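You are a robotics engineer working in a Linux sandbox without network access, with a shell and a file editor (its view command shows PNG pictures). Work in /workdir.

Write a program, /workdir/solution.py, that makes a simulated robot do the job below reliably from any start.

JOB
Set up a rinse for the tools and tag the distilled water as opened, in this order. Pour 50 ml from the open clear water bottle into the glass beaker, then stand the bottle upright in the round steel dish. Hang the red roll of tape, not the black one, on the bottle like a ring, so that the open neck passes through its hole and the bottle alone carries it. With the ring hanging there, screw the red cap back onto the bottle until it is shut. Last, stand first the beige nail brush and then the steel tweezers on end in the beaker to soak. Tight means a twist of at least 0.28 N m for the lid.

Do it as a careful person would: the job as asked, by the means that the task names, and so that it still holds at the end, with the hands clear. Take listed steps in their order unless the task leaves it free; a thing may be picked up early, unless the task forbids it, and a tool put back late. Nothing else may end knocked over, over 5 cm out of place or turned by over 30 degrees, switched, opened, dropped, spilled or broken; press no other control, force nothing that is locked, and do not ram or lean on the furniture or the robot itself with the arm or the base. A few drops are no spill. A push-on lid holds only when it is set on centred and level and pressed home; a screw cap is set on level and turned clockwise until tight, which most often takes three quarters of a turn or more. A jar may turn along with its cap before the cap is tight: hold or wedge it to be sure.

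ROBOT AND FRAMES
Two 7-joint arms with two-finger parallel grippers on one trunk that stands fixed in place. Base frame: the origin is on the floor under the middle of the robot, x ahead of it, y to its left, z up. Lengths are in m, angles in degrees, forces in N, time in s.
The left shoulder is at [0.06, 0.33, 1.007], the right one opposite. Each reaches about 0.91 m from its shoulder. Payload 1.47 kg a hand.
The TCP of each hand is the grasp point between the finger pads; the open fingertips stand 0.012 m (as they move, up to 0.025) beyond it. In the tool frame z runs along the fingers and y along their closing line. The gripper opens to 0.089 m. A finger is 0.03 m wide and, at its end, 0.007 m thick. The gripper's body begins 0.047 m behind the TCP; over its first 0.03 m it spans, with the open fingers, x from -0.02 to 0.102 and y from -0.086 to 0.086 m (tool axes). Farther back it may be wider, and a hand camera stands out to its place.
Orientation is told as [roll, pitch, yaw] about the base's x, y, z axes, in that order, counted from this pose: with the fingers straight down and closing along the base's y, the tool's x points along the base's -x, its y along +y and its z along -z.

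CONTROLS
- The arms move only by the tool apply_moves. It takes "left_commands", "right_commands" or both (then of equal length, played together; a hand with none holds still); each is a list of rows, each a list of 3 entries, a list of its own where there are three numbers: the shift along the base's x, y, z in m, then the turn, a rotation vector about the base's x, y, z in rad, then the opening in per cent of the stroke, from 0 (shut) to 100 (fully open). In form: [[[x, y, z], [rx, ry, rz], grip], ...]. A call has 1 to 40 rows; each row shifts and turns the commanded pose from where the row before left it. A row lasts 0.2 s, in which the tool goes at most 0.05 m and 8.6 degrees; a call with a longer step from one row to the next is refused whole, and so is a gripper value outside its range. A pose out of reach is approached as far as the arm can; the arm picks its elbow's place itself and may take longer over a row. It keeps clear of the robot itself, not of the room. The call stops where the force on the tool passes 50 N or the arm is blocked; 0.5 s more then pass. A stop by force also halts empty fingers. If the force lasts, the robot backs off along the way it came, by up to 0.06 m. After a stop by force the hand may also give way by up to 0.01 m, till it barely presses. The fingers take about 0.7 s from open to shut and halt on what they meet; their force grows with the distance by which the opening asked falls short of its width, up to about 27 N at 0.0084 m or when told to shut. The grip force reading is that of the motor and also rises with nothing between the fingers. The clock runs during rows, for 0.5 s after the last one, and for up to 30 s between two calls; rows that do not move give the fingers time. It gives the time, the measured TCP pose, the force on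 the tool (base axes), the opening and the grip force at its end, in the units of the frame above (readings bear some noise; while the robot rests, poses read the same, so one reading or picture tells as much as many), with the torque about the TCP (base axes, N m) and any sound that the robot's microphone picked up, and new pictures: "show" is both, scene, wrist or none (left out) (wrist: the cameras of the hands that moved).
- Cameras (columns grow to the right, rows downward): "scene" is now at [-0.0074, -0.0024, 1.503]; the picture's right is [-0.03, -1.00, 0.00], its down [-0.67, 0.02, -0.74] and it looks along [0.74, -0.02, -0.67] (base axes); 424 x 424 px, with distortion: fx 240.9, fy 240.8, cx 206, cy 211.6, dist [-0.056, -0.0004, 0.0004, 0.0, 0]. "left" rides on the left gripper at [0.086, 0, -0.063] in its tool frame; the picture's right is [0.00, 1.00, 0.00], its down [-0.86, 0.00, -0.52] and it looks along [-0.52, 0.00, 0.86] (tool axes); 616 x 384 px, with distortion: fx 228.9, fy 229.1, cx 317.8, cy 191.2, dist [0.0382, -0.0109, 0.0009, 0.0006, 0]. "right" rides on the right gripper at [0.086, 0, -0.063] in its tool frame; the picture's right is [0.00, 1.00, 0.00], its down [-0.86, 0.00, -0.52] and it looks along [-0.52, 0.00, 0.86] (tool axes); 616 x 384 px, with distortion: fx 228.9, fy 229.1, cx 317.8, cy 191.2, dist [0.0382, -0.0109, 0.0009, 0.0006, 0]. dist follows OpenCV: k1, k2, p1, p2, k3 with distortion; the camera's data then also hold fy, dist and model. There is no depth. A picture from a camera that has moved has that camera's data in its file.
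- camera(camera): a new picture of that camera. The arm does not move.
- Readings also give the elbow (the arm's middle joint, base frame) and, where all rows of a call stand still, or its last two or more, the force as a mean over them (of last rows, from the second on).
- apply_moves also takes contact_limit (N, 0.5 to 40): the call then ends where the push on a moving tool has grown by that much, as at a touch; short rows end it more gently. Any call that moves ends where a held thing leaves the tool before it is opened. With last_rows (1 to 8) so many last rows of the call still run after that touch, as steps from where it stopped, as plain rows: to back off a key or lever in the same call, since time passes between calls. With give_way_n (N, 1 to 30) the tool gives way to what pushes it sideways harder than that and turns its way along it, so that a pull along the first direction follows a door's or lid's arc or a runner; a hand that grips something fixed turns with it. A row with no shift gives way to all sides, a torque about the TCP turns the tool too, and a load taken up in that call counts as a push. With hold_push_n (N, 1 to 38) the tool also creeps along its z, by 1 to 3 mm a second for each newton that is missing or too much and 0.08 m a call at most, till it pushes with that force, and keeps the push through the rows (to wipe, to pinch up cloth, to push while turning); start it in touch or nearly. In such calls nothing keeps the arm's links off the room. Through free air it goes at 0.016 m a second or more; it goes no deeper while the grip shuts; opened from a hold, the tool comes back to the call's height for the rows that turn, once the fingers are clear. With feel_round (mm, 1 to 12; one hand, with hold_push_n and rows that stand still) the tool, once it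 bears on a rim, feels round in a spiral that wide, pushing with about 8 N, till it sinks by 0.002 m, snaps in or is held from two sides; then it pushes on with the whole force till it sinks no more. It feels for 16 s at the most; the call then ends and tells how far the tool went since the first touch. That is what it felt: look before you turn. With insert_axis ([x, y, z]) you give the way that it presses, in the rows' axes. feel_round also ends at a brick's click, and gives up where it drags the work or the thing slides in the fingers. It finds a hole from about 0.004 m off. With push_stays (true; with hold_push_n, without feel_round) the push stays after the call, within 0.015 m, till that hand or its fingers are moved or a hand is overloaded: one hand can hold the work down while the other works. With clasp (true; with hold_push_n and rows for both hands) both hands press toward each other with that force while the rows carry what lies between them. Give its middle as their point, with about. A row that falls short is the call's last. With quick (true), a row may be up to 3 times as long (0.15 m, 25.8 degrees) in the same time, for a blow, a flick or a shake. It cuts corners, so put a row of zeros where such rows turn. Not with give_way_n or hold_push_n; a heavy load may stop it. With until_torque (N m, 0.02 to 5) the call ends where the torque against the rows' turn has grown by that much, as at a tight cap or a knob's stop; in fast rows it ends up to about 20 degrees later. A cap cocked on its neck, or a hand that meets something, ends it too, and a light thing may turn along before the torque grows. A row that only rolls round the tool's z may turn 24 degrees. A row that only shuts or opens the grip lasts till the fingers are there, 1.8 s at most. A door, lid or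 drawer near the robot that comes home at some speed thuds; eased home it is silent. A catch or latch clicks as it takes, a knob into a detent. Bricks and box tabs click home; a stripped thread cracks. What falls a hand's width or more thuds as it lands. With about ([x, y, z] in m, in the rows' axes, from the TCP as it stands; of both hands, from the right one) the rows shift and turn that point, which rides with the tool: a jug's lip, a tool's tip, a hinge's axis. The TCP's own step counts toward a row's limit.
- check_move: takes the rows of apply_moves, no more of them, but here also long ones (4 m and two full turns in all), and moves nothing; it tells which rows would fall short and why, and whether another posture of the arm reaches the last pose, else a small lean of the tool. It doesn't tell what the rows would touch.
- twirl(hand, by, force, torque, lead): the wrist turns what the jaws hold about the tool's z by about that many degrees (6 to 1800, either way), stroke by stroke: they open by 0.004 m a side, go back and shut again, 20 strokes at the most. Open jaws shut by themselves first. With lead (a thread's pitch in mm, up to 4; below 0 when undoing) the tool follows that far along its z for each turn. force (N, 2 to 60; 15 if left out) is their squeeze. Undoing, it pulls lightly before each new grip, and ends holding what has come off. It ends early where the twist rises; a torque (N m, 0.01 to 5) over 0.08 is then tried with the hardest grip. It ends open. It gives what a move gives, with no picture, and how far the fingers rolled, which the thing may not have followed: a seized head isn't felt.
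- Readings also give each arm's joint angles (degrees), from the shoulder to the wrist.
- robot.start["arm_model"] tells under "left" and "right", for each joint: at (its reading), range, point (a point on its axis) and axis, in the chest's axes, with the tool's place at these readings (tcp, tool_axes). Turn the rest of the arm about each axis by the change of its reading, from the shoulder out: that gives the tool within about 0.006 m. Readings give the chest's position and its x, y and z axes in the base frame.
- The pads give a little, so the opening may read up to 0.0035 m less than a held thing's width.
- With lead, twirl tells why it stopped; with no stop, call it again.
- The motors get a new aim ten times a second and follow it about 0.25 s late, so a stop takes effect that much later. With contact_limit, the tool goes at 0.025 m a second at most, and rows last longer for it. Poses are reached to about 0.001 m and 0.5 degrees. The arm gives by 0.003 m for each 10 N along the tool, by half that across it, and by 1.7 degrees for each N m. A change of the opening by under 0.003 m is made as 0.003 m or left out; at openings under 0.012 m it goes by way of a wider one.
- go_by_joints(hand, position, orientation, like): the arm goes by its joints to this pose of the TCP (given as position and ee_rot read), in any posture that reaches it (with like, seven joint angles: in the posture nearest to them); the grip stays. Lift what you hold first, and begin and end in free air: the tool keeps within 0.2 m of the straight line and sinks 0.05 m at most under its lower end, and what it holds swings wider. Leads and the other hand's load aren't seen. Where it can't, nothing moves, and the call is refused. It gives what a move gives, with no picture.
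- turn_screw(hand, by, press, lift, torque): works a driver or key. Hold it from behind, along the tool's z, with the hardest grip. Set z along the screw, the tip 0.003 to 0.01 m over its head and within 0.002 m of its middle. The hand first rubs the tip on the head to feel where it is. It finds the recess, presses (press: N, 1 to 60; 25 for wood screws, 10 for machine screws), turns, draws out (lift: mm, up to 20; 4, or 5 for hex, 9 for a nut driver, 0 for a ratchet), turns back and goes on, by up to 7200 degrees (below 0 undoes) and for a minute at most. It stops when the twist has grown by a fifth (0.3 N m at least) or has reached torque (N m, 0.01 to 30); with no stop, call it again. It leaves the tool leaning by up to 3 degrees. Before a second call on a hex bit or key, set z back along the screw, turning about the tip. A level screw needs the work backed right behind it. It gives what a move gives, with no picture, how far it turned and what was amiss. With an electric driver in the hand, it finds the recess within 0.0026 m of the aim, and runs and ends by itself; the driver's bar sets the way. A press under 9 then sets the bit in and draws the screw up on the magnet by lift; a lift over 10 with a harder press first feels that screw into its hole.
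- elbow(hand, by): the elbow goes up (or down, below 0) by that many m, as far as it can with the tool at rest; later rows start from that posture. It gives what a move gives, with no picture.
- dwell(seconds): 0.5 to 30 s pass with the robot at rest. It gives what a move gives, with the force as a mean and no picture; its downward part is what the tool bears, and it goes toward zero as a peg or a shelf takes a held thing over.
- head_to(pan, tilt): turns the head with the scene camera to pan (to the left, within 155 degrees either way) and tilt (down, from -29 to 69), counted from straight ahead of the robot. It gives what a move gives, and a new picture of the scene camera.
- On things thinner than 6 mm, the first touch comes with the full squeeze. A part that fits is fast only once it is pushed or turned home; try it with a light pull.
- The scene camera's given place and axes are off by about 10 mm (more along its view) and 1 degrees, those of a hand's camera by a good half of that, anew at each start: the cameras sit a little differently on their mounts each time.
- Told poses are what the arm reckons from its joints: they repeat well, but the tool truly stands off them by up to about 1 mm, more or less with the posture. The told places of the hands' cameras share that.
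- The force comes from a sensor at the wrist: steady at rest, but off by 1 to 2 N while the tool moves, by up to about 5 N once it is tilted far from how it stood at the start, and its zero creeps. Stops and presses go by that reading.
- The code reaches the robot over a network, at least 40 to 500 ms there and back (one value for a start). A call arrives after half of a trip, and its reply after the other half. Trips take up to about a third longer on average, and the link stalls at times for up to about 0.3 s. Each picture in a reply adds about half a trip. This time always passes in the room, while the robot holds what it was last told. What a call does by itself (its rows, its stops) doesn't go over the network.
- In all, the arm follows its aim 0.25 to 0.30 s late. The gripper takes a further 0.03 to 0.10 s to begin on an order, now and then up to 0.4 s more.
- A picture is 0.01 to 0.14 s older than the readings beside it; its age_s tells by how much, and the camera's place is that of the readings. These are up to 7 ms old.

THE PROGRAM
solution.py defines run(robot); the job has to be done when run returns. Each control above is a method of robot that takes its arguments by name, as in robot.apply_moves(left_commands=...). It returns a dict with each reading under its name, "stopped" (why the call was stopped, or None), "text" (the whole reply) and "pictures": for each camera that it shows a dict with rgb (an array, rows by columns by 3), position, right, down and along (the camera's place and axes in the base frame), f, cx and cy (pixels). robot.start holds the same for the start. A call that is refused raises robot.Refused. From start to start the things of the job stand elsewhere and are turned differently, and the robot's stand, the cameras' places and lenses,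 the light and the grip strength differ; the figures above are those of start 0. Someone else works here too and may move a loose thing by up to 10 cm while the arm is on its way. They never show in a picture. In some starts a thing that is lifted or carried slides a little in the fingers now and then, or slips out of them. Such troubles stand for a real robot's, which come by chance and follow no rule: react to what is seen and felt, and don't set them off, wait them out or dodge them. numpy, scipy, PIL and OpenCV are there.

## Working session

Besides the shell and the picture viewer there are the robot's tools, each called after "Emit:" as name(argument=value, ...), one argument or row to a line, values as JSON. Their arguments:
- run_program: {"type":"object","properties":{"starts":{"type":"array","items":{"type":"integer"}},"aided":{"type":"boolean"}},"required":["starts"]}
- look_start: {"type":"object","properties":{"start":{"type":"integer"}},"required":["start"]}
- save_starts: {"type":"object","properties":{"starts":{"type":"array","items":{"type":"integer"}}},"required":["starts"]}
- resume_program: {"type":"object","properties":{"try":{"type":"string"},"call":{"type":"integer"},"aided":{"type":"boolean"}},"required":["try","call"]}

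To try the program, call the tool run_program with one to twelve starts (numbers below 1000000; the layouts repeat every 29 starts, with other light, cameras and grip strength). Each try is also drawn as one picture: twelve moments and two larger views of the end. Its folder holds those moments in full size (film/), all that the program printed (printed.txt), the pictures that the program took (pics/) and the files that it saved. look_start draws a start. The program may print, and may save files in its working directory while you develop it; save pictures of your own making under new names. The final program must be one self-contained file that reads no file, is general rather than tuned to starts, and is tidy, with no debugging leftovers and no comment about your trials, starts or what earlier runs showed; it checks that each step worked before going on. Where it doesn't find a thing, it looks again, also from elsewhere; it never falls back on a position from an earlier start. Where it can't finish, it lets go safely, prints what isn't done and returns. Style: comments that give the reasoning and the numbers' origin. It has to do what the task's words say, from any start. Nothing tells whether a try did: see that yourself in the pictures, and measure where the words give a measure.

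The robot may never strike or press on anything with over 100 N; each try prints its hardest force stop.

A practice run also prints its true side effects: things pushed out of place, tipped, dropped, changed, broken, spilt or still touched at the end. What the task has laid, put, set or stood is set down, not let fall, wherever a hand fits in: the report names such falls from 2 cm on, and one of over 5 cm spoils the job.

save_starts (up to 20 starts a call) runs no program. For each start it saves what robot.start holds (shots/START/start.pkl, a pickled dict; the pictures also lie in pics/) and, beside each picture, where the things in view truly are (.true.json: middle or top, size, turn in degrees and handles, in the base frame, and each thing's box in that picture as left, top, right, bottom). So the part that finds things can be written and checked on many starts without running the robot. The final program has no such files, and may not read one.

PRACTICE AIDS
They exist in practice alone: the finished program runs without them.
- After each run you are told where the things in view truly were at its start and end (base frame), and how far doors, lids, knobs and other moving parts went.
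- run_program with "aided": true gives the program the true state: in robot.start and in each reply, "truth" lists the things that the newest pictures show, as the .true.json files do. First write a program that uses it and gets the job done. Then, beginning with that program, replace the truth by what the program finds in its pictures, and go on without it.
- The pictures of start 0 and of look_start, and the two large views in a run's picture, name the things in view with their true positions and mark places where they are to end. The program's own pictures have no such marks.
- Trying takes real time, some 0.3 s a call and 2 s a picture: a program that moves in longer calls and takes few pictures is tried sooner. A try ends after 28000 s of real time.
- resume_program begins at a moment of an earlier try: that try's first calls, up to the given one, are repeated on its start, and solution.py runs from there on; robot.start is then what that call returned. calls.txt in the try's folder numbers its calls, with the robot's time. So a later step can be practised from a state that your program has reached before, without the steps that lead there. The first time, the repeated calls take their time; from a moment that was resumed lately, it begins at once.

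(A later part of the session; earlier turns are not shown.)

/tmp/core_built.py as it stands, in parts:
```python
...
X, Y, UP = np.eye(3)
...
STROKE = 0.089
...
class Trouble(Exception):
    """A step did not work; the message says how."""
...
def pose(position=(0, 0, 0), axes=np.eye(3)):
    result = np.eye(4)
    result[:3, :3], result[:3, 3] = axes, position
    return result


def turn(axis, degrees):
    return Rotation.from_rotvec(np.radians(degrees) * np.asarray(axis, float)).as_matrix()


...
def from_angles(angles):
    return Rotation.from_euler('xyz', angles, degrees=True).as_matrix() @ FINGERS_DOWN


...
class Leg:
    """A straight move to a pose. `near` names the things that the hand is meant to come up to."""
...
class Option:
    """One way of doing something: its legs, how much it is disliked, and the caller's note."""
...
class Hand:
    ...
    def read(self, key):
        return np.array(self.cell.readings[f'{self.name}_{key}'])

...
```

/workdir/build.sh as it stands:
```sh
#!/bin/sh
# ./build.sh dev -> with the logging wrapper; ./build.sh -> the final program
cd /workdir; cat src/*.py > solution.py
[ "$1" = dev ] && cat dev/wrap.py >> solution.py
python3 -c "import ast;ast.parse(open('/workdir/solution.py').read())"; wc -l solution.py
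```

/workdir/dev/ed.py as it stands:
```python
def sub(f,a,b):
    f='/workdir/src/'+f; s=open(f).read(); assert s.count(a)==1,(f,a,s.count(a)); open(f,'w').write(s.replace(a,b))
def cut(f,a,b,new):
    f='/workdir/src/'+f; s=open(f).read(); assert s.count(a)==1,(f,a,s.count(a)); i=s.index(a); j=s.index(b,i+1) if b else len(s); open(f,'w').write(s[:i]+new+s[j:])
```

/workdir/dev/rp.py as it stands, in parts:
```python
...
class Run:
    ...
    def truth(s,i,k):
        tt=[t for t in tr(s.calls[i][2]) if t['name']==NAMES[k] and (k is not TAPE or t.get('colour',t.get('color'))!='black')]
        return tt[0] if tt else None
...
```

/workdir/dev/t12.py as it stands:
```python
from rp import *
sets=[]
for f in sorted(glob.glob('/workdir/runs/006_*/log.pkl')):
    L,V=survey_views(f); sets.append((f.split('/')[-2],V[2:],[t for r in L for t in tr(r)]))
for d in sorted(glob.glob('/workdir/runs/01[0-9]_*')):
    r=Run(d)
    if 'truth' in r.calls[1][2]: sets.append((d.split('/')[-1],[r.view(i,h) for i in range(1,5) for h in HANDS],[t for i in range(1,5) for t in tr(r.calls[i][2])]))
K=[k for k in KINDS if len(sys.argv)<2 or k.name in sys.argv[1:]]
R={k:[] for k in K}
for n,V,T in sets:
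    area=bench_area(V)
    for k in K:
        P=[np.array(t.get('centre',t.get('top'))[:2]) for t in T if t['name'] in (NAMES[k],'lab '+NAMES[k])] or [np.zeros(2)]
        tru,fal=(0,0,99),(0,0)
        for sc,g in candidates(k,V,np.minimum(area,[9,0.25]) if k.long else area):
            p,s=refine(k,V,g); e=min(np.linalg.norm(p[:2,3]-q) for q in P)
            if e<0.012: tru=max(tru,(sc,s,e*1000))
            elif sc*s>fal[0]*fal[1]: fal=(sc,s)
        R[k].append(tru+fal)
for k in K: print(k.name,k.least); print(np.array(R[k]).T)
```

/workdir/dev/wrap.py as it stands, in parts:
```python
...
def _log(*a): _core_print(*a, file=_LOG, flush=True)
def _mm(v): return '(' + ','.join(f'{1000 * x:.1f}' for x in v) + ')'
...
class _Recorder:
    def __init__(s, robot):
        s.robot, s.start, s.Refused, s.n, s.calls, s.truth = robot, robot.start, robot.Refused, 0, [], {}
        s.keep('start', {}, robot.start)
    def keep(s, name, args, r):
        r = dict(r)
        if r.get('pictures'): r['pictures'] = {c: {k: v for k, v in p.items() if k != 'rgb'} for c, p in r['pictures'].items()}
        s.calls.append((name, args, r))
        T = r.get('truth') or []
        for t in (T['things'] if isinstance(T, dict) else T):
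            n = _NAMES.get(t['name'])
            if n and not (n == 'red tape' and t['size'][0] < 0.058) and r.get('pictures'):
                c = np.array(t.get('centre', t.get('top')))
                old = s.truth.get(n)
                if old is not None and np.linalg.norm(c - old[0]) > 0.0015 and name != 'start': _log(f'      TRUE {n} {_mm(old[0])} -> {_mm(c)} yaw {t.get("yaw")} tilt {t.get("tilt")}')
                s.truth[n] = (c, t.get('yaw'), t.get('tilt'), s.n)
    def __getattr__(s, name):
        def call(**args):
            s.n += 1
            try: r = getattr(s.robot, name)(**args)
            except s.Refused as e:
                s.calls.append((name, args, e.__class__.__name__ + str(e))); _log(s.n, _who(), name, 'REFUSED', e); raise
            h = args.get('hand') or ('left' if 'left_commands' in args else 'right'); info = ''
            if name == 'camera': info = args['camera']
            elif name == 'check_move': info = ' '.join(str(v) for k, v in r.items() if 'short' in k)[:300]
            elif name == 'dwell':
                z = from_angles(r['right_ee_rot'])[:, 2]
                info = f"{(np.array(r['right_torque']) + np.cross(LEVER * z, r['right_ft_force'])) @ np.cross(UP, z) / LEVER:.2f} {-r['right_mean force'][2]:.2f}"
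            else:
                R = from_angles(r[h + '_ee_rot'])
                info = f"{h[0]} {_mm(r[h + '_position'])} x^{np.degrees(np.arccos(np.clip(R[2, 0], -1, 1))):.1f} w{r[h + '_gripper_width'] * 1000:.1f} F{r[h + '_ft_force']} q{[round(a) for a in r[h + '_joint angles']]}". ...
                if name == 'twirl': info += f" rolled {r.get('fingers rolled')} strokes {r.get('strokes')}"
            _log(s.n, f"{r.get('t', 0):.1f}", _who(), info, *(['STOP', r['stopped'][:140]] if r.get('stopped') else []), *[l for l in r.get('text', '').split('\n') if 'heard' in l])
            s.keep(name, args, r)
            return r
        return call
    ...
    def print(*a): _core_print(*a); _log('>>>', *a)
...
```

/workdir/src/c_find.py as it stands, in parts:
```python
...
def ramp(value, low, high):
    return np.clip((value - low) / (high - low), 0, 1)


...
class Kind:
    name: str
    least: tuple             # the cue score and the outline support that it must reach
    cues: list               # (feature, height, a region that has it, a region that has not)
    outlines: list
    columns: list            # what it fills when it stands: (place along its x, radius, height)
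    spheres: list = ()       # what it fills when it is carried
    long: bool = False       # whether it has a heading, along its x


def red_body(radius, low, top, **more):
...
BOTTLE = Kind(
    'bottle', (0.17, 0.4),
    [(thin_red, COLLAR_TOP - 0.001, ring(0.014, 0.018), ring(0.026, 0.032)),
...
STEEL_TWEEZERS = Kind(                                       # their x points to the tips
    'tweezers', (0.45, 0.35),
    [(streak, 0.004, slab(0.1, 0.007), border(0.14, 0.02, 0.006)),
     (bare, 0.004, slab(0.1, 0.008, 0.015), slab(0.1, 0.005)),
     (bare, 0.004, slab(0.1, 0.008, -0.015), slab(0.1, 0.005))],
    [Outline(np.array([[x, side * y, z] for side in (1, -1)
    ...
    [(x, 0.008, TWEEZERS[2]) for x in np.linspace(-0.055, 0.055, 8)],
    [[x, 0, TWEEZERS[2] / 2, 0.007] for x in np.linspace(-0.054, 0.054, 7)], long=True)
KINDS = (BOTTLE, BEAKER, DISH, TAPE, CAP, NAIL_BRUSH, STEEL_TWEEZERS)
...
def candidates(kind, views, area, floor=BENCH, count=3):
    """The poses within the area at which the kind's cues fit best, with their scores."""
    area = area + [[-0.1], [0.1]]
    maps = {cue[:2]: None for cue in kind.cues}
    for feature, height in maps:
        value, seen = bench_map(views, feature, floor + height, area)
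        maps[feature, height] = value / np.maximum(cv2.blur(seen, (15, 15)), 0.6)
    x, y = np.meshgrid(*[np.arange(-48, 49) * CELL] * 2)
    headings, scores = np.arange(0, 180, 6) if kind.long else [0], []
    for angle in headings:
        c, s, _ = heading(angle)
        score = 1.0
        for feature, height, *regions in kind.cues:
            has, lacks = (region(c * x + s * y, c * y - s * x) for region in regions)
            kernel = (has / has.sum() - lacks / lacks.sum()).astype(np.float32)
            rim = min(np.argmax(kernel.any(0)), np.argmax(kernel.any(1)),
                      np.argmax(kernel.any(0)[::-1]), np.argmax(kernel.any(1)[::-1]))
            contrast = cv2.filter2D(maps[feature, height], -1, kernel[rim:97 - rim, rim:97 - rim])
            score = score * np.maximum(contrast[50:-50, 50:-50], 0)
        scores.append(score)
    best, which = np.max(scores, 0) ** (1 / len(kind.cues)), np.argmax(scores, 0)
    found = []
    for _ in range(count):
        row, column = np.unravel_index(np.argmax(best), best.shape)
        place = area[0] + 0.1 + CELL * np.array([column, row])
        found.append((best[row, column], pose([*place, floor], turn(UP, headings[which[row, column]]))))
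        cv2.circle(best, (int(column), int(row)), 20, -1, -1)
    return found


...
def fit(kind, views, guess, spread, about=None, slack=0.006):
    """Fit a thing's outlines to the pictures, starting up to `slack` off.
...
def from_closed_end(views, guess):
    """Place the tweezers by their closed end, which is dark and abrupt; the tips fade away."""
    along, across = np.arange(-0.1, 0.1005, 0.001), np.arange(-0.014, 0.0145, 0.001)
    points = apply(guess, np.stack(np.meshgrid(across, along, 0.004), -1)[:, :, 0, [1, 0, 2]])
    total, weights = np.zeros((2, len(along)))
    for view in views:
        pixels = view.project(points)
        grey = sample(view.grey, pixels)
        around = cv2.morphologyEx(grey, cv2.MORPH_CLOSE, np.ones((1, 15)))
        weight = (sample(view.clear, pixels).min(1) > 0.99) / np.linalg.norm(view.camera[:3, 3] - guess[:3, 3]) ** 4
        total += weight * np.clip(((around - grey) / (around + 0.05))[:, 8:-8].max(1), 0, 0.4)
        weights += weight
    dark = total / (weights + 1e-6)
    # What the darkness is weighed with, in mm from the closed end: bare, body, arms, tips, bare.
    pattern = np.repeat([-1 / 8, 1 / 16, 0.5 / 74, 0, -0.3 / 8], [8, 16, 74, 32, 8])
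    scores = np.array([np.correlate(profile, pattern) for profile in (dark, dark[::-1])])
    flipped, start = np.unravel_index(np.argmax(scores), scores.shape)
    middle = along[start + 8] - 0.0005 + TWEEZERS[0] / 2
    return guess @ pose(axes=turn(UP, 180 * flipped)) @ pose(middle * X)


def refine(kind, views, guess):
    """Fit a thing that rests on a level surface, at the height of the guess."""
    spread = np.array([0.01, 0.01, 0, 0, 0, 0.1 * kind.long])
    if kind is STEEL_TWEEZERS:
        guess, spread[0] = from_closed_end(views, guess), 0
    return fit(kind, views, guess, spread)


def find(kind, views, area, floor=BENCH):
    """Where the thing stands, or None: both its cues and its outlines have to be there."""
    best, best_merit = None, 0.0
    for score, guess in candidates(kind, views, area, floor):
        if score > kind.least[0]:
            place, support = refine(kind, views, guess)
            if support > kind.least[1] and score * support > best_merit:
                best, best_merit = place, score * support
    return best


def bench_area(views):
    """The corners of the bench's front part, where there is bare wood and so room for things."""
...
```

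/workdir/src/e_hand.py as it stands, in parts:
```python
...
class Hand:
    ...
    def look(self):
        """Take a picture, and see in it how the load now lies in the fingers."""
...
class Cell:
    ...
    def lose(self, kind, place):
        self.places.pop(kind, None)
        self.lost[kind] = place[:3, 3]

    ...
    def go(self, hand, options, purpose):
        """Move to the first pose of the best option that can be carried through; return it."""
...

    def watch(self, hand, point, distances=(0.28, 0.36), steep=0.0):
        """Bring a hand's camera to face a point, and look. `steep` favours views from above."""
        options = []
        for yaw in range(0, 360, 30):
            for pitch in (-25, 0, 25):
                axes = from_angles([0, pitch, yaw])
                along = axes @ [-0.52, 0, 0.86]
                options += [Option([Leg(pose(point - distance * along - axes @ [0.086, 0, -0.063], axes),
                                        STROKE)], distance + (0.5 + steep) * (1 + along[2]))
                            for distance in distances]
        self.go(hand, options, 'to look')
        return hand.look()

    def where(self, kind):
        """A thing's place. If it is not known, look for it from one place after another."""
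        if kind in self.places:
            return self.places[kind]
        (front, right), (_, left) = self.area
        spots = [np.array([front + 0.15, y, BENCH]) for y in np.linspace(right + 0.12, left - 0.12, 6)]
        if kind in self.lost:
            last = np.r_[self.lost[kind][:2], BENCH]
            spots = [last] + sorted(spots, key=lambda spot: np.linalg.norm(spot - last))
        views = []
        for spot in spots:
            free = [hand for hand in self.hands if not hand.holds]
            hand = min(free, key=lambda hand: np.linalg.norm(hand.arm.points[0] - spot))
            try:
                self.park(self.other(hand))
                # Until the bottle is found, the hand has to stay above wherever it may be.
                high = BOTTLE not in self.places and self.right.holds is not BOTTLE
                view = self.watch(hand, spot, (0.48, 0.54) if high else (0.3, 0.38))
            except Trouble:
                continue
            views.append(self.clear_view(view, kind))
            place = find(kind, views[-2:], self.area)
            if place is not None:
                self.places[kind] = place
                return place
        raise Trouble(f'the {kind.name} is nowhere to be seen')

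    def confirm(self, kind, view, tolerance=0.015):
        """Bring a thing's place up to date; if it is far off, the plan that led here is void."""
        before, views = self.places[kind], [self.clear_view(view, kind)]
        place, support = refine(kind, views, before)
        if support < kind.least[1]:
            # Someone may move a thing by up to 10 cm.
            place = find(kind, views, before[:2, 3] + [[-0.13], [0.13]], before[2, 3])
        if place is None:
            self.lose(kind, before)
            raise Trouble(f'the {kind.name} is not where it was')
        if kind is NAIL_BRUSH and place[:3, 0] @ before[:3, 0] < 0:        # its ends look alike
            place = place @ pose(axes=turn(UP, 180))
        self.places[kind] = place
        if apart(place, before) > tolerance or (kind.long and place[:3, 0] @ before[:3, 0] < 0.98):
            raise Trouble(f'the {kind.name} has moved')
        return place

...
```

View /workdir/v/a.png

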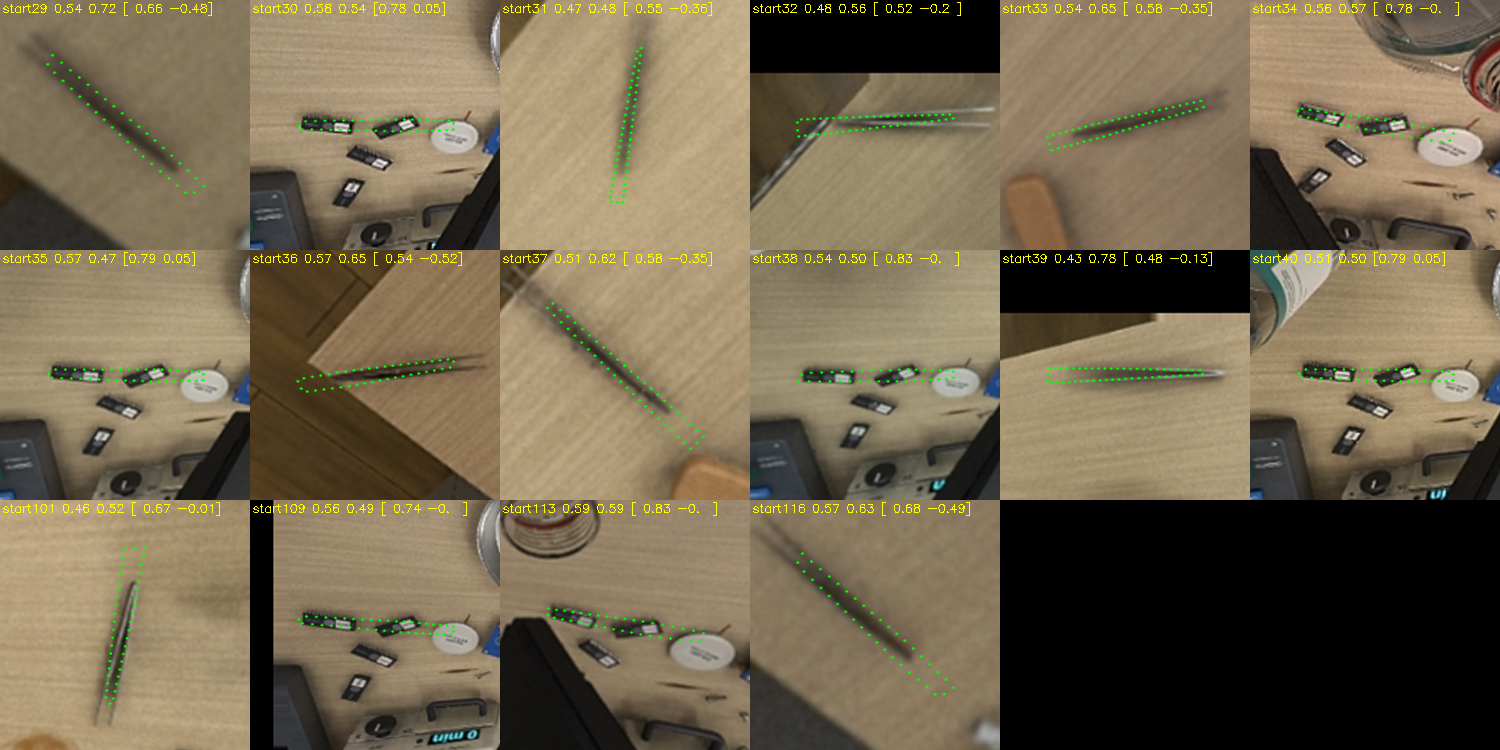

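```bash
cd /workdir/dev; export OMP_NUM_THREADS=1 OPENBLAS_NUM_THREADS=1
python3 - <<'E'
from ed import *
sub('c_find.py','''    """Place the tweezers by their closed end, which is dark and abrupt; the tips fade away."""''','''    """Place the tweezers by their closed end, which is dark and abrupt; the tips fade away.

    Also returns how dark the palest stretch of their first half is.
    """''')
sub('c_find.py','''    return guess @ pose(axes=turn(UP, 180 * flipped)) @ pose(middle * X)
''','''    return (guess @ pose(axes=turn(UP, 180 * flipped)) @ pose(middle * X),
            np.percentile(dark[::1 - 2 * flipped][start + 12:start + 68], 10))
''')
sub('c_find.py','''        guess, spread[0] = from_closed_end(views, guess), 0
''','''        (guess, palest), spread[0] = from_closed_end(views, guess), 0
        if palest < 0.1:                 # a row of small parts has gaps
            return guess, 0.0
''')
E
cat > t21.py <<'E'
exec(open('t12.py').read().split('K=[k')[0])
k=STEEL_TWEEZERS
for n,V,T in sets:
    area=bench_area(V); P=[np.array(t['centre'][:2]) for t in T if t['name']=='tweezers']; o=[]
    for sc,g in candidates(k,V,area,count=6):
        p,pale=from_closed_end(V,g); q,s=fit(k,V,p,np.array([0,.01,0,0,0,.1])); e=np.linalg.norm(p[:2,3]-P[0])
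        o.append(('T' if e<.012 else 's' if e<.06 else 'F')+f' {sc:.2f} {s:.2f} {pale:.2f}')
    print(n[4:],' | '.join(o))
E
python3 t21.py
```

```text
start29 T 0.93 0.97 0.29 | F 0.66 0.54 0.37 | T 0.62 0.97 0.29 | F 0.58 0.42 0.37 | s 0.54 0.72 0.21 | F 0.50 0.55 0.37
start30 T 0.77 0.93 0.27 | F 0.65 0.54 0.40 | F 0.60 0.46 0.39 | F 0.58 0.54 0.10 | T 0.50 0.93 0.27 | s 0.49 0.54 0.30
start31 T 0.76 0.76 0.26 | F 0.61 0.46 0.35 | F 0.59 0.43 0.33 | F 0.51 0.62 0.14 | s 0.47 0.48 0.22 | F 0.46 0.51 0.33
start32 T 0.70 0.69 0.32 | F 0.67 0.53 0.37 | F 0.60 0.42 0.36 | F 0.53 0.49 0.09 | F 0.48 0.47 0.37 | s 0.48 0.56 0.28
start33 T 0.90 0.96 0.35 | F 0.65 0.47 0.33 | F 0.60 0.44 0.32 | T 0.57 0.94 0.35 | s 0.54 0.65 0.24 | F 0.53 0.64 0.11
start34 F 0.66 0.55 0.39 | F 0.63 0.45 0.38 | T 0.61 0.75 0.20 | F 0.56 0.57 0.10 | F 0.52 0.48 0.39 | F 0.46 0.67 0.27
start35 T 0.85 0.92 0.34 | F 0.66 0.43 0.37 | F 0.59 0.46 0.36 | F 0.57 0.47 0.10 | F 0.52 0.63 0.25 | T 0.51 0.91 0.35
start36 T 0.92 0.93 0.40 | F 0.66 0.50 0.33 | T 0.61 0.93 0.40 | s 0.57 0.65 0.35 | F 0.53 0.49 0.30 | F 0.48 0.56 0.32
start37 T 0.91 0.89 0.36 | F 0.58 0.43 0.31 | T 0.56 0.90 0.35 | s 0.51 0.62 0.27 | F 0.47 0.35 0.18 | F 0.47 0.49 0.26
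start38 T 0.85 0.85 0.26 | F 0.69 0.58 0.35 | F 0.62 0.45 0.35 | F 0.54 0.50 0.08 | T 0.52 0.82 0.26 | F 0.52 0.50 0.36
start39 T 0.70 0.90 0.25 | F 0.65 0.50 0.39 | F 0.60 0.49 0.40 | F 0.55 0.67 0.31 | F 0.50 0.53 0.39 | s 0.44 0.54 0.26
start40 T 0.85 0.91 0.35 | F 0.63 0.54 0.40 | F 0.58 0.44 0.39 | T 0.56 0.93 0.34 | F 0.51 0.50 0.10 | s 0.49 0.65 0.35
start101 T 0.67 0.81 0.33 | F 0.66 0.54 0.39 | F 0.54 0.65 0.26 | F 0.52 0.47 0.34 | F 0.49 0.51 0.38 | F 0.48 0.32 0.19
start109 F 0.65 0.51 0.39 | F 0.65 0.61 0.31 | F 0.61 0.51 0.40 | T 0.57 0.70 0.27 | F 0.56 0.49 0.11 | F 0.48 0.50 0.40
start113 T 0.78 0.89 0.25 | F 0.68 0.51 0.38 | F 0.60 0.47 0.38 | F 0.59 0.59 0.10 | T 0.49 0.91 0.26 | F 0.48 0.52 0.39
start116 T 0.94 0.98 0.34 | F 0.68 0.49 0.30 | F 0.59 0.50 0.31 | T 0.59 0.98 0.34 | s 0.57 0.63 0.30 | F 0.50 0.72 0.13
```

```bash
cd /workdir/dev; export OMP_NUM_THREADS=1 OPENBLAS_NUM_THREADS=1
python3 - <<'E'
from ed import *
cut('c_find.py','def refine(kind, views, guess):','def find(','''def refine(kind, views, guess):
    """Fit a thing that rests on a level surface, at the height of the guess."""
    spread, unbroken = np.array([0.01, 0.01, 0, 0, 0, 0.1 * kind.long]), 1.0
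    if kind is STEEL_TWEEZERS:
        (guess, palest), spread[0] = from_closed_end(views, guess), 0
        unbroken = ramp(palest, 0.05, 0.2)               # a row of small parts has gaps
    place, support = fit(kind, views, guess, spread)
    return place, support * unbroken


''')
sub('c_find.py',"'tweezers', (0.45, 0.35),","'tweezers', (0.45, 0.55),")
sub('c_find.py',"'bottle', (0.17, 0.4),","'bottle', (0.17, 0.5),")
sub('c_find.py',"    long: bool = False       # whether it has a heading, along its x\n","    long: bool = False       # whether it has a heading, along its x\n    leftmost: float = 1.0    # the y beyond which the hand that needs it could not take it\n")
sub('c_find.py',"for x in np.linspace(-0.054, 0.054, 7)], long=True)","for x in np.linspace(-0.054, 0.054, 7)], long=True, leftmost=0.25)")
sub('c_find.py',"    area = area + [[-0.1], [0.1]]\n","    area = np.minimum(area, [1, kind.leftmost]) + [[-0.1], [0.1]]\n")
cut('e_hand.py','    def watch(self','    def where(','''    def watch(self, hand, point, distances=(0.28, 0.36, 0.45, 0.55), steep=1.0):
        """Bring a hand's camera to face a point, and look. `steep` favours views from above."""
        options = []
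        for yaw in range(0, 360, 30):
            for pitch in (-14, 5, 25):                   # the camera then looks 45 to 84 degrees down
                axes = from_angles([0, pitch, yaw])
                along = axes @ [-0.52, 0, 0.86]
                options += [Option([Leg(pose(point - distance * along - axes @ [0.086, 0, -0.063], axes),
                                        STROKE)], 4 * distance + steep * (1 + along[2]))
                            for distance in distances]
        self.go(hand, options, 'to look')
        return hand.look()

''')
sub('e_hand.py',"view = self.watch(hand, spot, (0.48, 0.54) if high else (0.3, 0.38))","view = self.watch(hand, spot, (0.5, 0.6) if high else (0.34, 0.42, 0.5, 0.6))")
sub('e_hand.py','''            # Someone may move a thing by up to 10 cm.
            place = find(kind, views, before[:2, 3] + [[-0.13], [0.13]], before[2, 3])
        if place is None:
            self.lose(kind, before)
            raise Trouble(f'the {kind.name} is not where it was')
''','''            # Someone may move a thing by up to 10 cm. If it is nowhere else, a poor view will do.
            elsewhere = find(kind, views, before[:2, 3] + [[-0.13], [0.13]], before[2, 3])
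            if elsewhere is not None:
                place = elsewhere
            elif support < 0.7 * kind.least[1]:
                self.lose(kind, before)
                raise Trouble(f'the {kind.name} is not where it was')
''')
s=open('wrap.py').read()
a=s.index("            if n and not"); b=s.index("    def __getattr__")
s=s[:a]+'''            if n and r.get('pictures'):
                c = np.array(t.get('centre', t.get('top')))
                if n == 'beaker': c[2] += 0.091
                if n == 'dish': c[2] += 0.006
                if n == 'red tape':
                    if s.black is None and t.get('yaw') == -90.0: s.black = c
                    if s.black is not None and np.linalg.norm(c - s.black) < 0.004: continue
                old = s.truth.get(n)
                if old is not None and np.linalg.norm(c - old[0]) > 0.0015 and name != 'start': _log(f'      TRUE {n} {_mm(old[0])} -> {_mm(c)} yaw {t.get("yaw")} tilt {t.get("tilt")}')
                s.truth[n] = (c, t.get('yaw'), t.get('tilt'), s.n)
'''+s[b:]
s=s.replace("        s.keep('start', {}, robot.start)","        s.black = None; s.keep('start', {}, robot.start)")
open('wrap.py','w').write(s)
E
python3 t12.py tweezers; python3 fake.py 3 | tail -22; cd ..; ./build.sh dev
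```

```text
tweezers (0.45, 0.55)
[[0.93 0.77 0.76 0.7  0.9  0.61 0.85 0.92 0.91 0.85 0.7  0.85 0.67 0.57 0.78 0.94]
 [0.97 0.93 0.76 0.69 0.96 0.75 0.92 0.93 0.89 0.85 0.9  0.91 0.81 0.7  0.89 0.98]
 [0.5  1.52 2.91 2.27 1.67 2.79 2.05 2.57 2.25 4.4  0.87 1.14 2.12 2.96 1.42 2.69]
 [0.54 0.58 0.47 0.48 0.54 0.45 0.57 0.57 0.51 0.54 0.43 0.51 0.46 0.56 0.59 0.57]
 [0.72 0.19 0.48 0.56 0.65 0.26 0.15 0.65 0.62 0.12 0.78 0.16 0.52 0.19 0.2  0.63]]
  left to its side cpu 0.1 t 2.5 swings 0 [  25.    9.  -41.   86.    6.   87. -137.] [0.56 0.44 1.1 ]
  right to the bottle cpu 0.5 t 3.5 swings 0 [  49.  -10.  -51.  148.  109.   67. -147.] [ 0.51 -0.15  1.02]
  right to the beaker cpu 0.2 t 3.5 swings 0 [  29.   26.  -59.  125.  128.   84. -135.] [ 0.67 -0.42  1.01]
  right to the dish cpu 0.2 t 4.9 swings 0 [  61.   42.  -35.   91.  149.   53. -135.] [0.66 0.17 1.  ]
  left to look cpu 0.2 t 3.5 swings 0 [  45.  -11.  -22.  125.  -12.   53. -151.] [0.51 0.17 1.01]
  right to its side cpu 0.1 t 3.7 swings 0 [  15.   25.  -67.  114.   97.  119. -126.] [ 0.56 -0.44  1.1 ]
  left to the red tape cpu 0.2 t 2.7 swings 0 [  34.   11.  -32.  116.    7.   55. -121.] [0.56 0.3  0.91]
  left to the neck cpu 0.2 t 3.5 swings 0 [ 39.  27. -38.  70.  16.  89. -42.] [0.63 0.21 1.07]
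  left to the cap cpu 0.2 t 4.3 swings 0 [  49.   24.  -26.   97.   12.   62. -100.] [0.57 0.07 0.91]
  left to the neck cpu 0.3 t 5.9 swings 0 [ 50.  33. -52.  64.  25.  93.  35.] [0.62 0.14 1.08]
  right to the bottle cpu 0.2 t 3.7 swings 0 [  52.   43.  -37.  112.  138.   84. -142.] [0.62 0.05 0.9 ]
  left to its side cpu 0.1 t 2.5 swings 0 [ 38.  12. -58.  86.  10.  87. -20.] [0.56 0.44 1.1 ]
  right to the nail brush cpu 0.1 t 3.7 swings 0 [  35.   59.  -78.   79.   54.   82. -151.] [ 0.67 -0.47  0.93]
  right to the beaker cpu 0.2 t 4.7 swings 0 [  29.   26.  -58.  133.  119.   90. -142.] [ 0.62 -0.37  0.95]
  right to look cpu 0.2 t 2.7 swings 0 [ 43.  48. -75.  93.  72.  69. -76.] [ 0.71 -0.39  0.95]
  right to the tweezers cpu 0.1 t 5.3 swings 0 [ 84.  73. -99. 108.  62.  96. 107.] [ 0.52 -0.2   0.9 ]
  right to the beaker cpu 0.6 t 10.0 swings 2 [ 64.  33. -41. 123. -86.  80. 149.] [ 0.59 -0.34  0.97]
  right to look cpu 0.2 t 2.9 swings 0 [ 15.  30. -13.  85. -19.  56.  74.] [ 0.72 -0.35  0.95]
  right to its side cpu 0.1 t 2.1 swings 0 [  8. -12. -16. 116. -15.  53.  29.] [ 0.56 -0.44  1.1 ]
3 cpu 4 t 296 calls 147 swings 2 ml 50 [] ['done']
1902 solution.py
```

Emit:
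run_program(
  starts=[205,206,207,208],
  aided=true,
)

```text
start 205: the program ran to its end; ended at 350 s after 232 calls; force stops 0; side effects: tweezers is still touched; picture: runs/011_start205/film.png
truly, at the start (base frame, m): distilled water bottle middle [0.648, 0.023, 0.871], turned 77.0 degrees; lab beaker middle [0.64, -0.09, 0.797], turned -81.0 degrees; parts dish top [0.594, 0.232, 0.764], turned 90.0 degrees; insulating tape middle [0.68, 0.439, 0.759], turned 116.0 degrees; nail brush middle [0.525, -0.067, 0.767], turned -10.0 degrees; beaker top [0.64, -0.092, 0.754], turned -81.0 degrees; tweezers middle [0.536, -0.34, 0.754], turned 126.0 degrees; lid middle [0.52, 0.12, 0.761], turned -90.0 degrees
truly, at the end (base frame, m): distilled water bottle middle [0.597, 0.239, 0.885], turned 109.0 degrees; lab beaker middle [0.639, -0.092, 0.797], turned -82.0 degrees; parts dish top [0.594, 0.232, 0.764], turned 90.0 degrees; insulating tape middle [0.597, 0.238, 0.975], turned 139.0 degrees; nail brush middle [0.648, -0.095, 0.801], turned 177.0 degrees; beaker top [0.64, -0.093, 0.754], turned -82.0 degrees; tweezers middle [0.511, -0.095, 0.923], turned 18.0 degrees; lid middle [0.597, 0.239, 1.0], turned 151.0 degrees; memory chip middle [0.729, 0.011, 0.753], turned -102.0 degrees; insulating tape middle [0.575, 0.46, 0.759], turned -90.0 degrees; tester bay spring middle [0.766, -0.19, 0.784], slid to -0.0 (shut 0.0, open 0.004); memory chip middle [0.734, 0.062, 0.753], turned -66.0 degrees; copy socket lever middle [0.817, -0.104, 0.804], turned to 0.0 degrees (shut 0.0, open 80.0); memory chip middle [0.772, 0.038, 0.753], turned -128.0 degrees; soldering iron middle [0.773, 0.422, 0.788], turned -90.0 degrees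; copy socket jaw middle [0.819, -0.073, 0.79], slid to 0.0 (shut 0.0, open 0.005)
truly, parts that move: soldering station switch turns from 0 (shut) to 44 (open) degrees: -0 at the start, -0 to -0 on the way, -0 at the end; copy socket jaw slides from 0 (shut) to 5 (open) mm: 0 at the start, 0 to 0 on the way, 0 at the end; copy socket lever turns from 0 (shut) to 80 (open) degrees: 0 at the start, 0 to 0 on the way, 0 at the end; tester dial turns from 0 (shut) to 180 (open) degrees: 0 at the start, 0 to 0 on the way, 0 at the end; tester bay spring slides from 0 (shut) to 4 (open) mm: -0 at the start, -0 to -0 on the way, -0 at the end; check button slides from 0 (shut) to 3 (open) mm: -0 at the start, -0 to -0 on the way, -0 at the end; eraser timer dial turns from 0 (shut) to 270 (open) degrees: 0 at the start, 0 to 0 on the way, 0 at the end; fume fan switch turns from 0 (shut) to 44 (open) degrees: -0 at the start, -0 to -0 on the way, -0 at the end
poured 63 ml
stand the tweezers in the beaker: the tweezers has moved
stand the tweezers in the beaker: the tweezers is not where it was
stand the tweezers in the beaker: the tweezers is not where it was
stand the tweezers in the beaker: the beaker is not where it was
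not done: stand the tweezers in the beaker; take the hands away

start 206: the program ran to its end; ended at 295 s after 201 calls; force stops 0; side effects: brush is still touched; beaker is still touched; picture: runs/011_start206/film.png
truly, at the start (base frame, m): distilled water bottle middle [0.567, -0.057, 0.871], turned 170.0 degrees; lab beaker middle [0.731, -0.374, 0.797], turned 38.0 degrees; parts dish top [0.665, 0.17, 0.764], turned -90.0 degrees; insulating tape middle [0.558, 0.295, 0.759], turned -77.0 degrees; nail brush middle [0.688, -0.509, 0.767], turned 111.0 degrees; beaker top [0.732, -0.373, 0.754], turned 38.0 degrees; tweezers middle [0.543, -0.176, 0.754], turned 47.0 degrees; lid middle [0.57, 0.07, 0.761], turned -90.0 degrees
truly, at the end (base frame, m): distilled water bottle middle [0.662, 0.172, 0.885], turned 166.0 degrees; lab beaker middle [0.731, -0.374, 0.797], turned 39.0 degrees; insulating tape middle [0.663, 0.172, 0.976], turned 1.0 degrees; nail brush middle [0.733, -0.369, 0.821], turned -113.0 degrees; beaker top [0.732, -0.373, 0.754], turned 39.0 degrees; tweezers middle [0.543, -0.176, 0.754], turned 47.0 degrees; first charger bay spring middle [0.846, -0.364, 0.784], slid to -0.0 (shut 0.0, open 0.004); second charger bay spring middle [0.846, -0.406, 0.784], slid to -0.0 (shut 0.0, open 0.004); rechargeable battery middle [0.798, -0.456, 0.757], turned -81.0 degrees; rechargeable battery middle [0.812, -0.495, 0.757], turned -98.0 degrees; tester bay spring middle [0.816, -0.24, 0.784], slid to -0.0 (shut 0.0, open 0.004); battery charger middle [0.89, -0.385, 0.769], turned -90.0 degrees; tester dial middle [0.878, -0.276, 0.788], turned to 0.0 degrees (shut 0.0, open 180.0); battery tester middle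 [0.875, -0.262, 0.769], turned -90.0 degrees; copy socket lever middle [0.867, -0.154, 0.804], turned to 0.0 degrees (shut 0.0, open 80.0); lid middle [0.662, 0.172, 1.0], turned 66.0 degrees
truly, parts that move: soldering station switch turns from 0 (shut) to 44 (open) degrees: -0 at the start, -0 to -0 on the way, -0 at the end; copy socket jaw slides from 0 (shut) to 5 (open) mm: 0 at the start, 0 to 0 on the way, 0 at the end; tester bay spring slides from 0 (shut) to 4 (open) mm: -0 at the start, -0 to -0 on the way, -0 at the end; second charger bay spring slides from 0 (shut) to 4 (open) mm: -0 at the start, -0 to -0 on the way, -0 at the end; tester dial turns from 0 (shut) to 180 (open) degrees: 0 at the start, 0 to 0 on the way, 0 at the end; copy socket lever turns from 0 (shut) to 80 (open) degrees: 0 at the start, 0 to 0 on the way, 0 at the end; contact cleaner bottle trigger turns from 0 (shut) to 20 (open) degrees: -0 at the start, -0 to -0 on the way, -0 at the end; write button slides from 0 (shut) to 3 (open) mm: -0 at the start, -0 to -0 on the way, -0 at the end
poured 59 ml
stand the nail brush in the beaker: the nail brush met something on the way into the beaker
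stand the nail brush in the beaker: the nail brush met something on the way into the beaker
stand the nail brush in the beaker: the nail brush met something on the way into the beaker
stand the nail brush in the beaker: the nail brush met something on the way into the beaker
not done: stand the nail brush in the beaker; stand the tweezers in the beaker; take the hands away

start 207: the program ran to its end; ended at 320 s after 213 calls; force stops 0; side effects: brush is still touched; beaker is still touched; picture: runs/011_start207/film.png
truly, at the start (base frame, m): distilled water bottle middle [0.565, -0.025, 0.871], turned 39.0 degrees; lab beaker middle [0.638, 0.092, 0.797], turned -173.0 degrees; parts dish top [0.578, 0.284, 0.764], turned 139.0 degrees; insulating tape middle [0.643, 0.546, 0.759], turned -106.0 degrees; nail brush middle [0.589, -0.452, 0.767], turned 150.0 degrees; tweezers middle [0.588, -0.33, 0.754], turned 59.0 degrees
truly, at the end (base frame, m): distilled water bottle middle [0.585, 0.285, 0.885], turned 54.0 degrees; lab beaker middle [0.638, 0.093, 0.797], turned -173.0 degrees; parts dish top [0.578, 0.284, 0.764], turned 139.0 degrees; insulating tape middle [0.585, 0.285, 0.975], turned -125.0 degrees; nail brush middle [0.637, 0.101, 0.818], turned 56.0 degrees; beaker top [0.636, 0.092, 0.754], turned -173.0 degrees; tweezers middle [0.588, -0.33, 0.754], turned 59.0 degrees; memory chip middle [0.734, 0.062, 0.753], turned -66.0 degrees; solder wick middle [0.745, 0.115, 0.754], turned -115.0 degrees; memory chip middle [0.729, 0.011, 0.753], turned -102.0 degrees; memory chip middle [0.772, 0.038, 0.753], turned -128.0 degrees; circuit board middle [0.756, 0.178, 0.76], turned -114.0 degrees; lid middle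 [0.585, 0.285, 0.999], turned 161.0 degrees; case screw middle [0.808, 0.137, 0.753], turned 110.0 degrees; steel parts dish middle [0.578, 0.284, 0.771], turned 139.0 degrees; case screw middle [0.828, 0.162, 0.753], turned 25.0 degrees
truly, parts that move: soldering station switch turns from 0 (shut) to 44 (open) degrees: -0 at the start, -0 to -0 on the way, -0 at the end; copy socket jaw slides from 0 (shut) to 5 (open) mm: 0 at the start, 0 to 0 on the way, 0 at the end; tester dial turns from 0 (shut) to 180 (open) degrees: 0 at the start, 0 to 0 on the way, 0 at the end; write button slides from 0 (shut) to 3 (open) mm: -0 at the start, -0 to -0 on the way, -0 at the end; tester bay spring slides from 0 (shut) to 4 (open) mm: -0 at the start, -0 to -0 on the way, -0 at the end; check button slides from 0 (shut) to 3 (open) mm: -0 at the start, -0 to -0 on the way, -0 at the end; copy socket lever turns from 0 (shut) to 80 (open) degrees: 0 at the start, 0 to 0 on the way, 0 at the end; eraser timer dial turns from 0 (shut) to 270 (open) degrees: 0 at the start, 0 to 0 on the way, 0 at the end
poured 54 ml
screw the cap on: the cap came down on the rim of the neck
stand the nail brush in the beaker: the nail brush met something on the way into the beaker
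stand the nail brush in the beaker: the nail brush met something on the way into the beaker
stand the nail brush in the beaker: the nail brush met something on the way into the beaker
stand the nail brush in the beaker: the nail brush met something on the way into the beaker
not done: stand the nail brush in the beaker; stand the tweezers in the beaker; take the hands away

start 208: the program ran to its end; ended at 339 s after 212 calls; force stops 0; side effects: brush is still touched; beaker is still touched; picture: runs/011_start208/film.png
truly, at the start (base frame, m): distilled water bottle middle [0.594, -0.027, 0.871], turned -105.0 degrees; lab beaker middle [0.607, -0.194, 0.797], turned 9.0 degrees; parts dish top [0.665, 0.17, 0.764], turned -90.0 degrees; insulating tape middle [0.677, 0.324, 0.759], turned -172.0 degrees; nail brush middle [0.714, -0.285, 0.767], turned -81.0 degrees; beaker top [0.609, -0.194, 0.754], turned 9.0 degrees; tweezers middle [0.596, -0.114, 0.754], turned -161.0 degrees; lid middle [0.57, 0.07, 0.761], turned -90.0 degrees
truly, at the end (base frame, m): distilled water bottle middle [0.67, 0.178, 0.885], turned -105.0 degrees; lab beaker middle [0.607, -0.194, 0.798], turned 9.0 degrees; parts dish top [0.665, 0.17, 0.764], turned -90.0 degrees; insulating tape middle [0.67, 0.178, 0.975], turned -135.0 degrees; nail brush middle [0.612, -0.191, 0.823], turned 70.0 degrees; beaker top [0.609, -0.194, 0.754], turned 9.0 degrees; tweezers middle [0.596, -0.114, 0.754], turned -161.0 degrees; memory chip middle [0.779, -0.039, 0.753], turned -102.0 degrees; copy socket lever middle [0.867, -0.154, 0.804], turned to 0.0 degrees (shut 0.0, open 80.0); copy socket jaw middle [0.869, -0.123, 0.79], slid to 0.0 (shut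 0.0, open 0.005); battery tester middle [0.875, -0.262, 0.769], turned -90.0 degrees; memory chip middle [0.784, 0.012, 0.753], turned -66.0 degrees; lid middle [0.67, 0.178, 1.0], turned 112.0 degrees; write button middle [0.896, -0.139, 0.784], slid to -0.0 (shut 0.0, open 0.003); memory chip middle [0.822, -0.012, 0.753], turned -128.0 degrees; check button middle [0.896, -0.101, 0.784], slid to -0.0 (shut 0.0, open 0.003)
truly, parts that move: soldering station switch turns from 0 (shut) to 44 (open) degrees: -0 at the start, -0 to -0 on the way, -0 at the end; copy socket lever turns from 0 (shut) to 80 (open) degrees: 0 at the start, 0 to 0 on the way, 0 at the end; copy socket jaw slides from 0 (shut) to 5 (open) mm: 0 at the start, 0 to 0 on the way, 0 at the end; tester bay spring slides from 0 (shut) to 4 (open) mm: -0 at the start, -0 to -0 on the way, -0 at the end; second charger bay spring slides from 0 (shut) to 4 (open) mm: -0 at the start, -0 to -0 on the way, -0 at the end; tester dial turns from 0 (shut) to 180 (open) degrees: 0 at the start, 0 to 0 on the way, 0 at the end; fume fan switch turns from 0 (shut) to 44 (open) degrees: -0 at the start, -0 to -0 on the way, -0 at the end; eraser timer dial turns from 0 (shut) to 270 (open) degrees: 0 at the start, 0 to 0 on the way, 0 at the end
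poured 47 ml
screw the cap on: the cap came down on the rim of the neck
stand the nail brush in the beaker: the nail brush met something on the way into the beaker
stand the nail brush in the beaker: the nail brush met something on the way into the beaker
stand the nail brush in the beaker: the nail brush met something on the way into the beaker
stand the nail brush in the beaker: the nail brush met something on the way into the beaker
not done: stand the nail brush in the beaker; stand the tweezers in the beaker; take the hands away
```

```bash
cd /workdir; cat > dev/lg.sh <<'E'
#!/bin/sh
# lg.sh run from to : log lines of calls from..to, short
awk -v a=$2 -v b=$3 '/^[0-9]+ /{n=$1} n>=a && n<=b' /workdir/runs/$1/log.txt | grep -v 'can_reach $' | sed 's/ q\[.*\]//; s/the force on the tool changed by as much as was asked.*/touch/; s/[a-z_]*\/\([a-z_]*\/[a-z_]*\) /\1 /' | cut -c1-${W:-170}
E
chmod +x dev/lg.sh; dev/lg.sh 011_start205 27 105 | grep -v 'fit bottle' | awk '/weigh /{printf "%s:%s,%s ", $2,$4,$5; next}{print "\n" $0}' | grep -v '^$'
```

```text
28 46.6 go/move r (610.9,-166.8,1012.5) x^0.6 w70.7 F[-2.4,-4.1,-3.7]
29 50.3 pour/move r (536.1,-123.8,946.7) x^69.8 w70.7 F[-2.5,-4.0,-3.5]
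30 0.0 pour/look right
      TRUE bottle (649.0,22.0,992.0) -> (523.0,-112.0,941.0) yaw 76.0 tilt 70
      fit beaker 0.72 at (637.1,-93.5,845.0) lean 0.0 d(-4.0,-0.4,-0.0) err (-2.9,-1.5,-0.0)
31 54.7 pour/move r (546.2,-39.1,881.7) x^89.2 w70.7 F[-2.5,-4.0,-3.4]
32 0.0 pour/look right
      TRUE bottle (523.0,-112.0,941.0) -> (532.0,-26.0,882.0) yaw 61.0 tilt 89
      fit beaker 0.70 at (637.5,-94.3,845.0) lean 0.0 d(0.4,-0.8,0.0) err (-2.5,-2.3,-0.0)
33 55.9 pour/move r (546.6,-40.1,882.7) x^89.1 w70.7 F[-2.5,-4.1,-3.2]
57.1:2.46,3.28 58.2:2.35,3.28 59.4:2.40,3.30 60.5:2.45,3.30 61.7:2.46,3.28 62.8:2.45,3.31 64.0:2.45,3.30 65.2:2.40,3.31 66.3:2.36,3.30 67.5:2.42,3.29 68.6:2.50,3.31 69.8:2.40,3.29 70.9:2.40,3.28 72.1:2.39,3.25 
48 73.4 let_run/move r (546.6,-41.3,883.8) x^92.1 w70.7 F[-2.5,-4.1,-3.3]
74.5:2.46,3.22 75.7:2.32,3.17 76.8:2.36,3.12 78.0:2.31,3.13 79.2:2.30,3.12 
54 80.0 let_run/move r (546.7,-40.5,885.6) x^92.2 w70.7 F[-2.8,-4.0,-3.3]
81.2:2.35,3.15 82.4:2.32,3.15 83.5:2.27,3.14 
58 84.4 let_run/move r (548.1,-41.4,887.0) x^93.4 w70.7 F[-2.6,-3.9,-3.4]
85.6:2.21,3.30 86.7:2.13,3.24 87.9:2.03,3.17 89.1:2.03,3.15 90.2:1.97,3.16 91.4:2.02,3.12 92.5:1.97,3.12 
66 93.5 let_run/move r (546.7,-41.4,886.7) x^93.4 w70.7 F[-2.6,-3.8,-3.0]
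94.6:1.92,2.97 
68 95.9 pour/move r (546.1,-40.5,882.1) x^89.7 w70.7 F[-2.4,-4.3,-3.0]
97.1:1.97,2.76 98.2:1.96,2.80 99.4:1.97,2.81 100.5:1.97,2.84 101.7:1.90,2.84 102.8:1.97,2.87 104.0:2.03,2.87 105.2:1.97,2.88 106.3:1.93,2.87 107.5:1.96,2.84 108.6:1.97,2.86 109.8:1.98,2.87 
81 111.1 let_run/move r (547.4,-41.7,887.6) x^93.3 w70.7 F[-2.6,-4.1,-3.0]
112.2:1.96,2.93 113.4:1.93,2.94 114.6:1.97,2.94 
85 115.5 let_run/move r (547.4,-40.9,887.7) x^93.6 w70.7 F[-2.4,-4.0,-3.0]
116.6:1.95,3.01 117.8:1.98,2.99 118.9:1.98,3.00 
89 119.8 let_run/move r (547.6,-41.1,888.4) x^94.2 w70.7 F[-2.5,-4.1,-2.9]
121.0:1.96,2.96 122.2:1.86,2.95 
92 123.5 pour/move r (546.3,-40.2,882.7) x^89.5 w70.7 F[-2.7,-3.8,-2.9]
124.6:1.85,2.79 125.8:1.86,2.76 126.9:1.80,2.75 128.1:1.80,2.74 129.2:1.86,2.76 130.4:1.76,2.78 131.6:1.81,2.80 132.7:1.80,2.80 133.9:1.80,2.82 135.0:1.75,2.80 136.2:1.81,2.81 137.3:1.71,2.81 
>>> poured 63 ml
105 143.6 back_out/move r (611.8,-167.0,1012.5) x^0.8 w70.7 F[-2.7,-3.9,-3.1]
```

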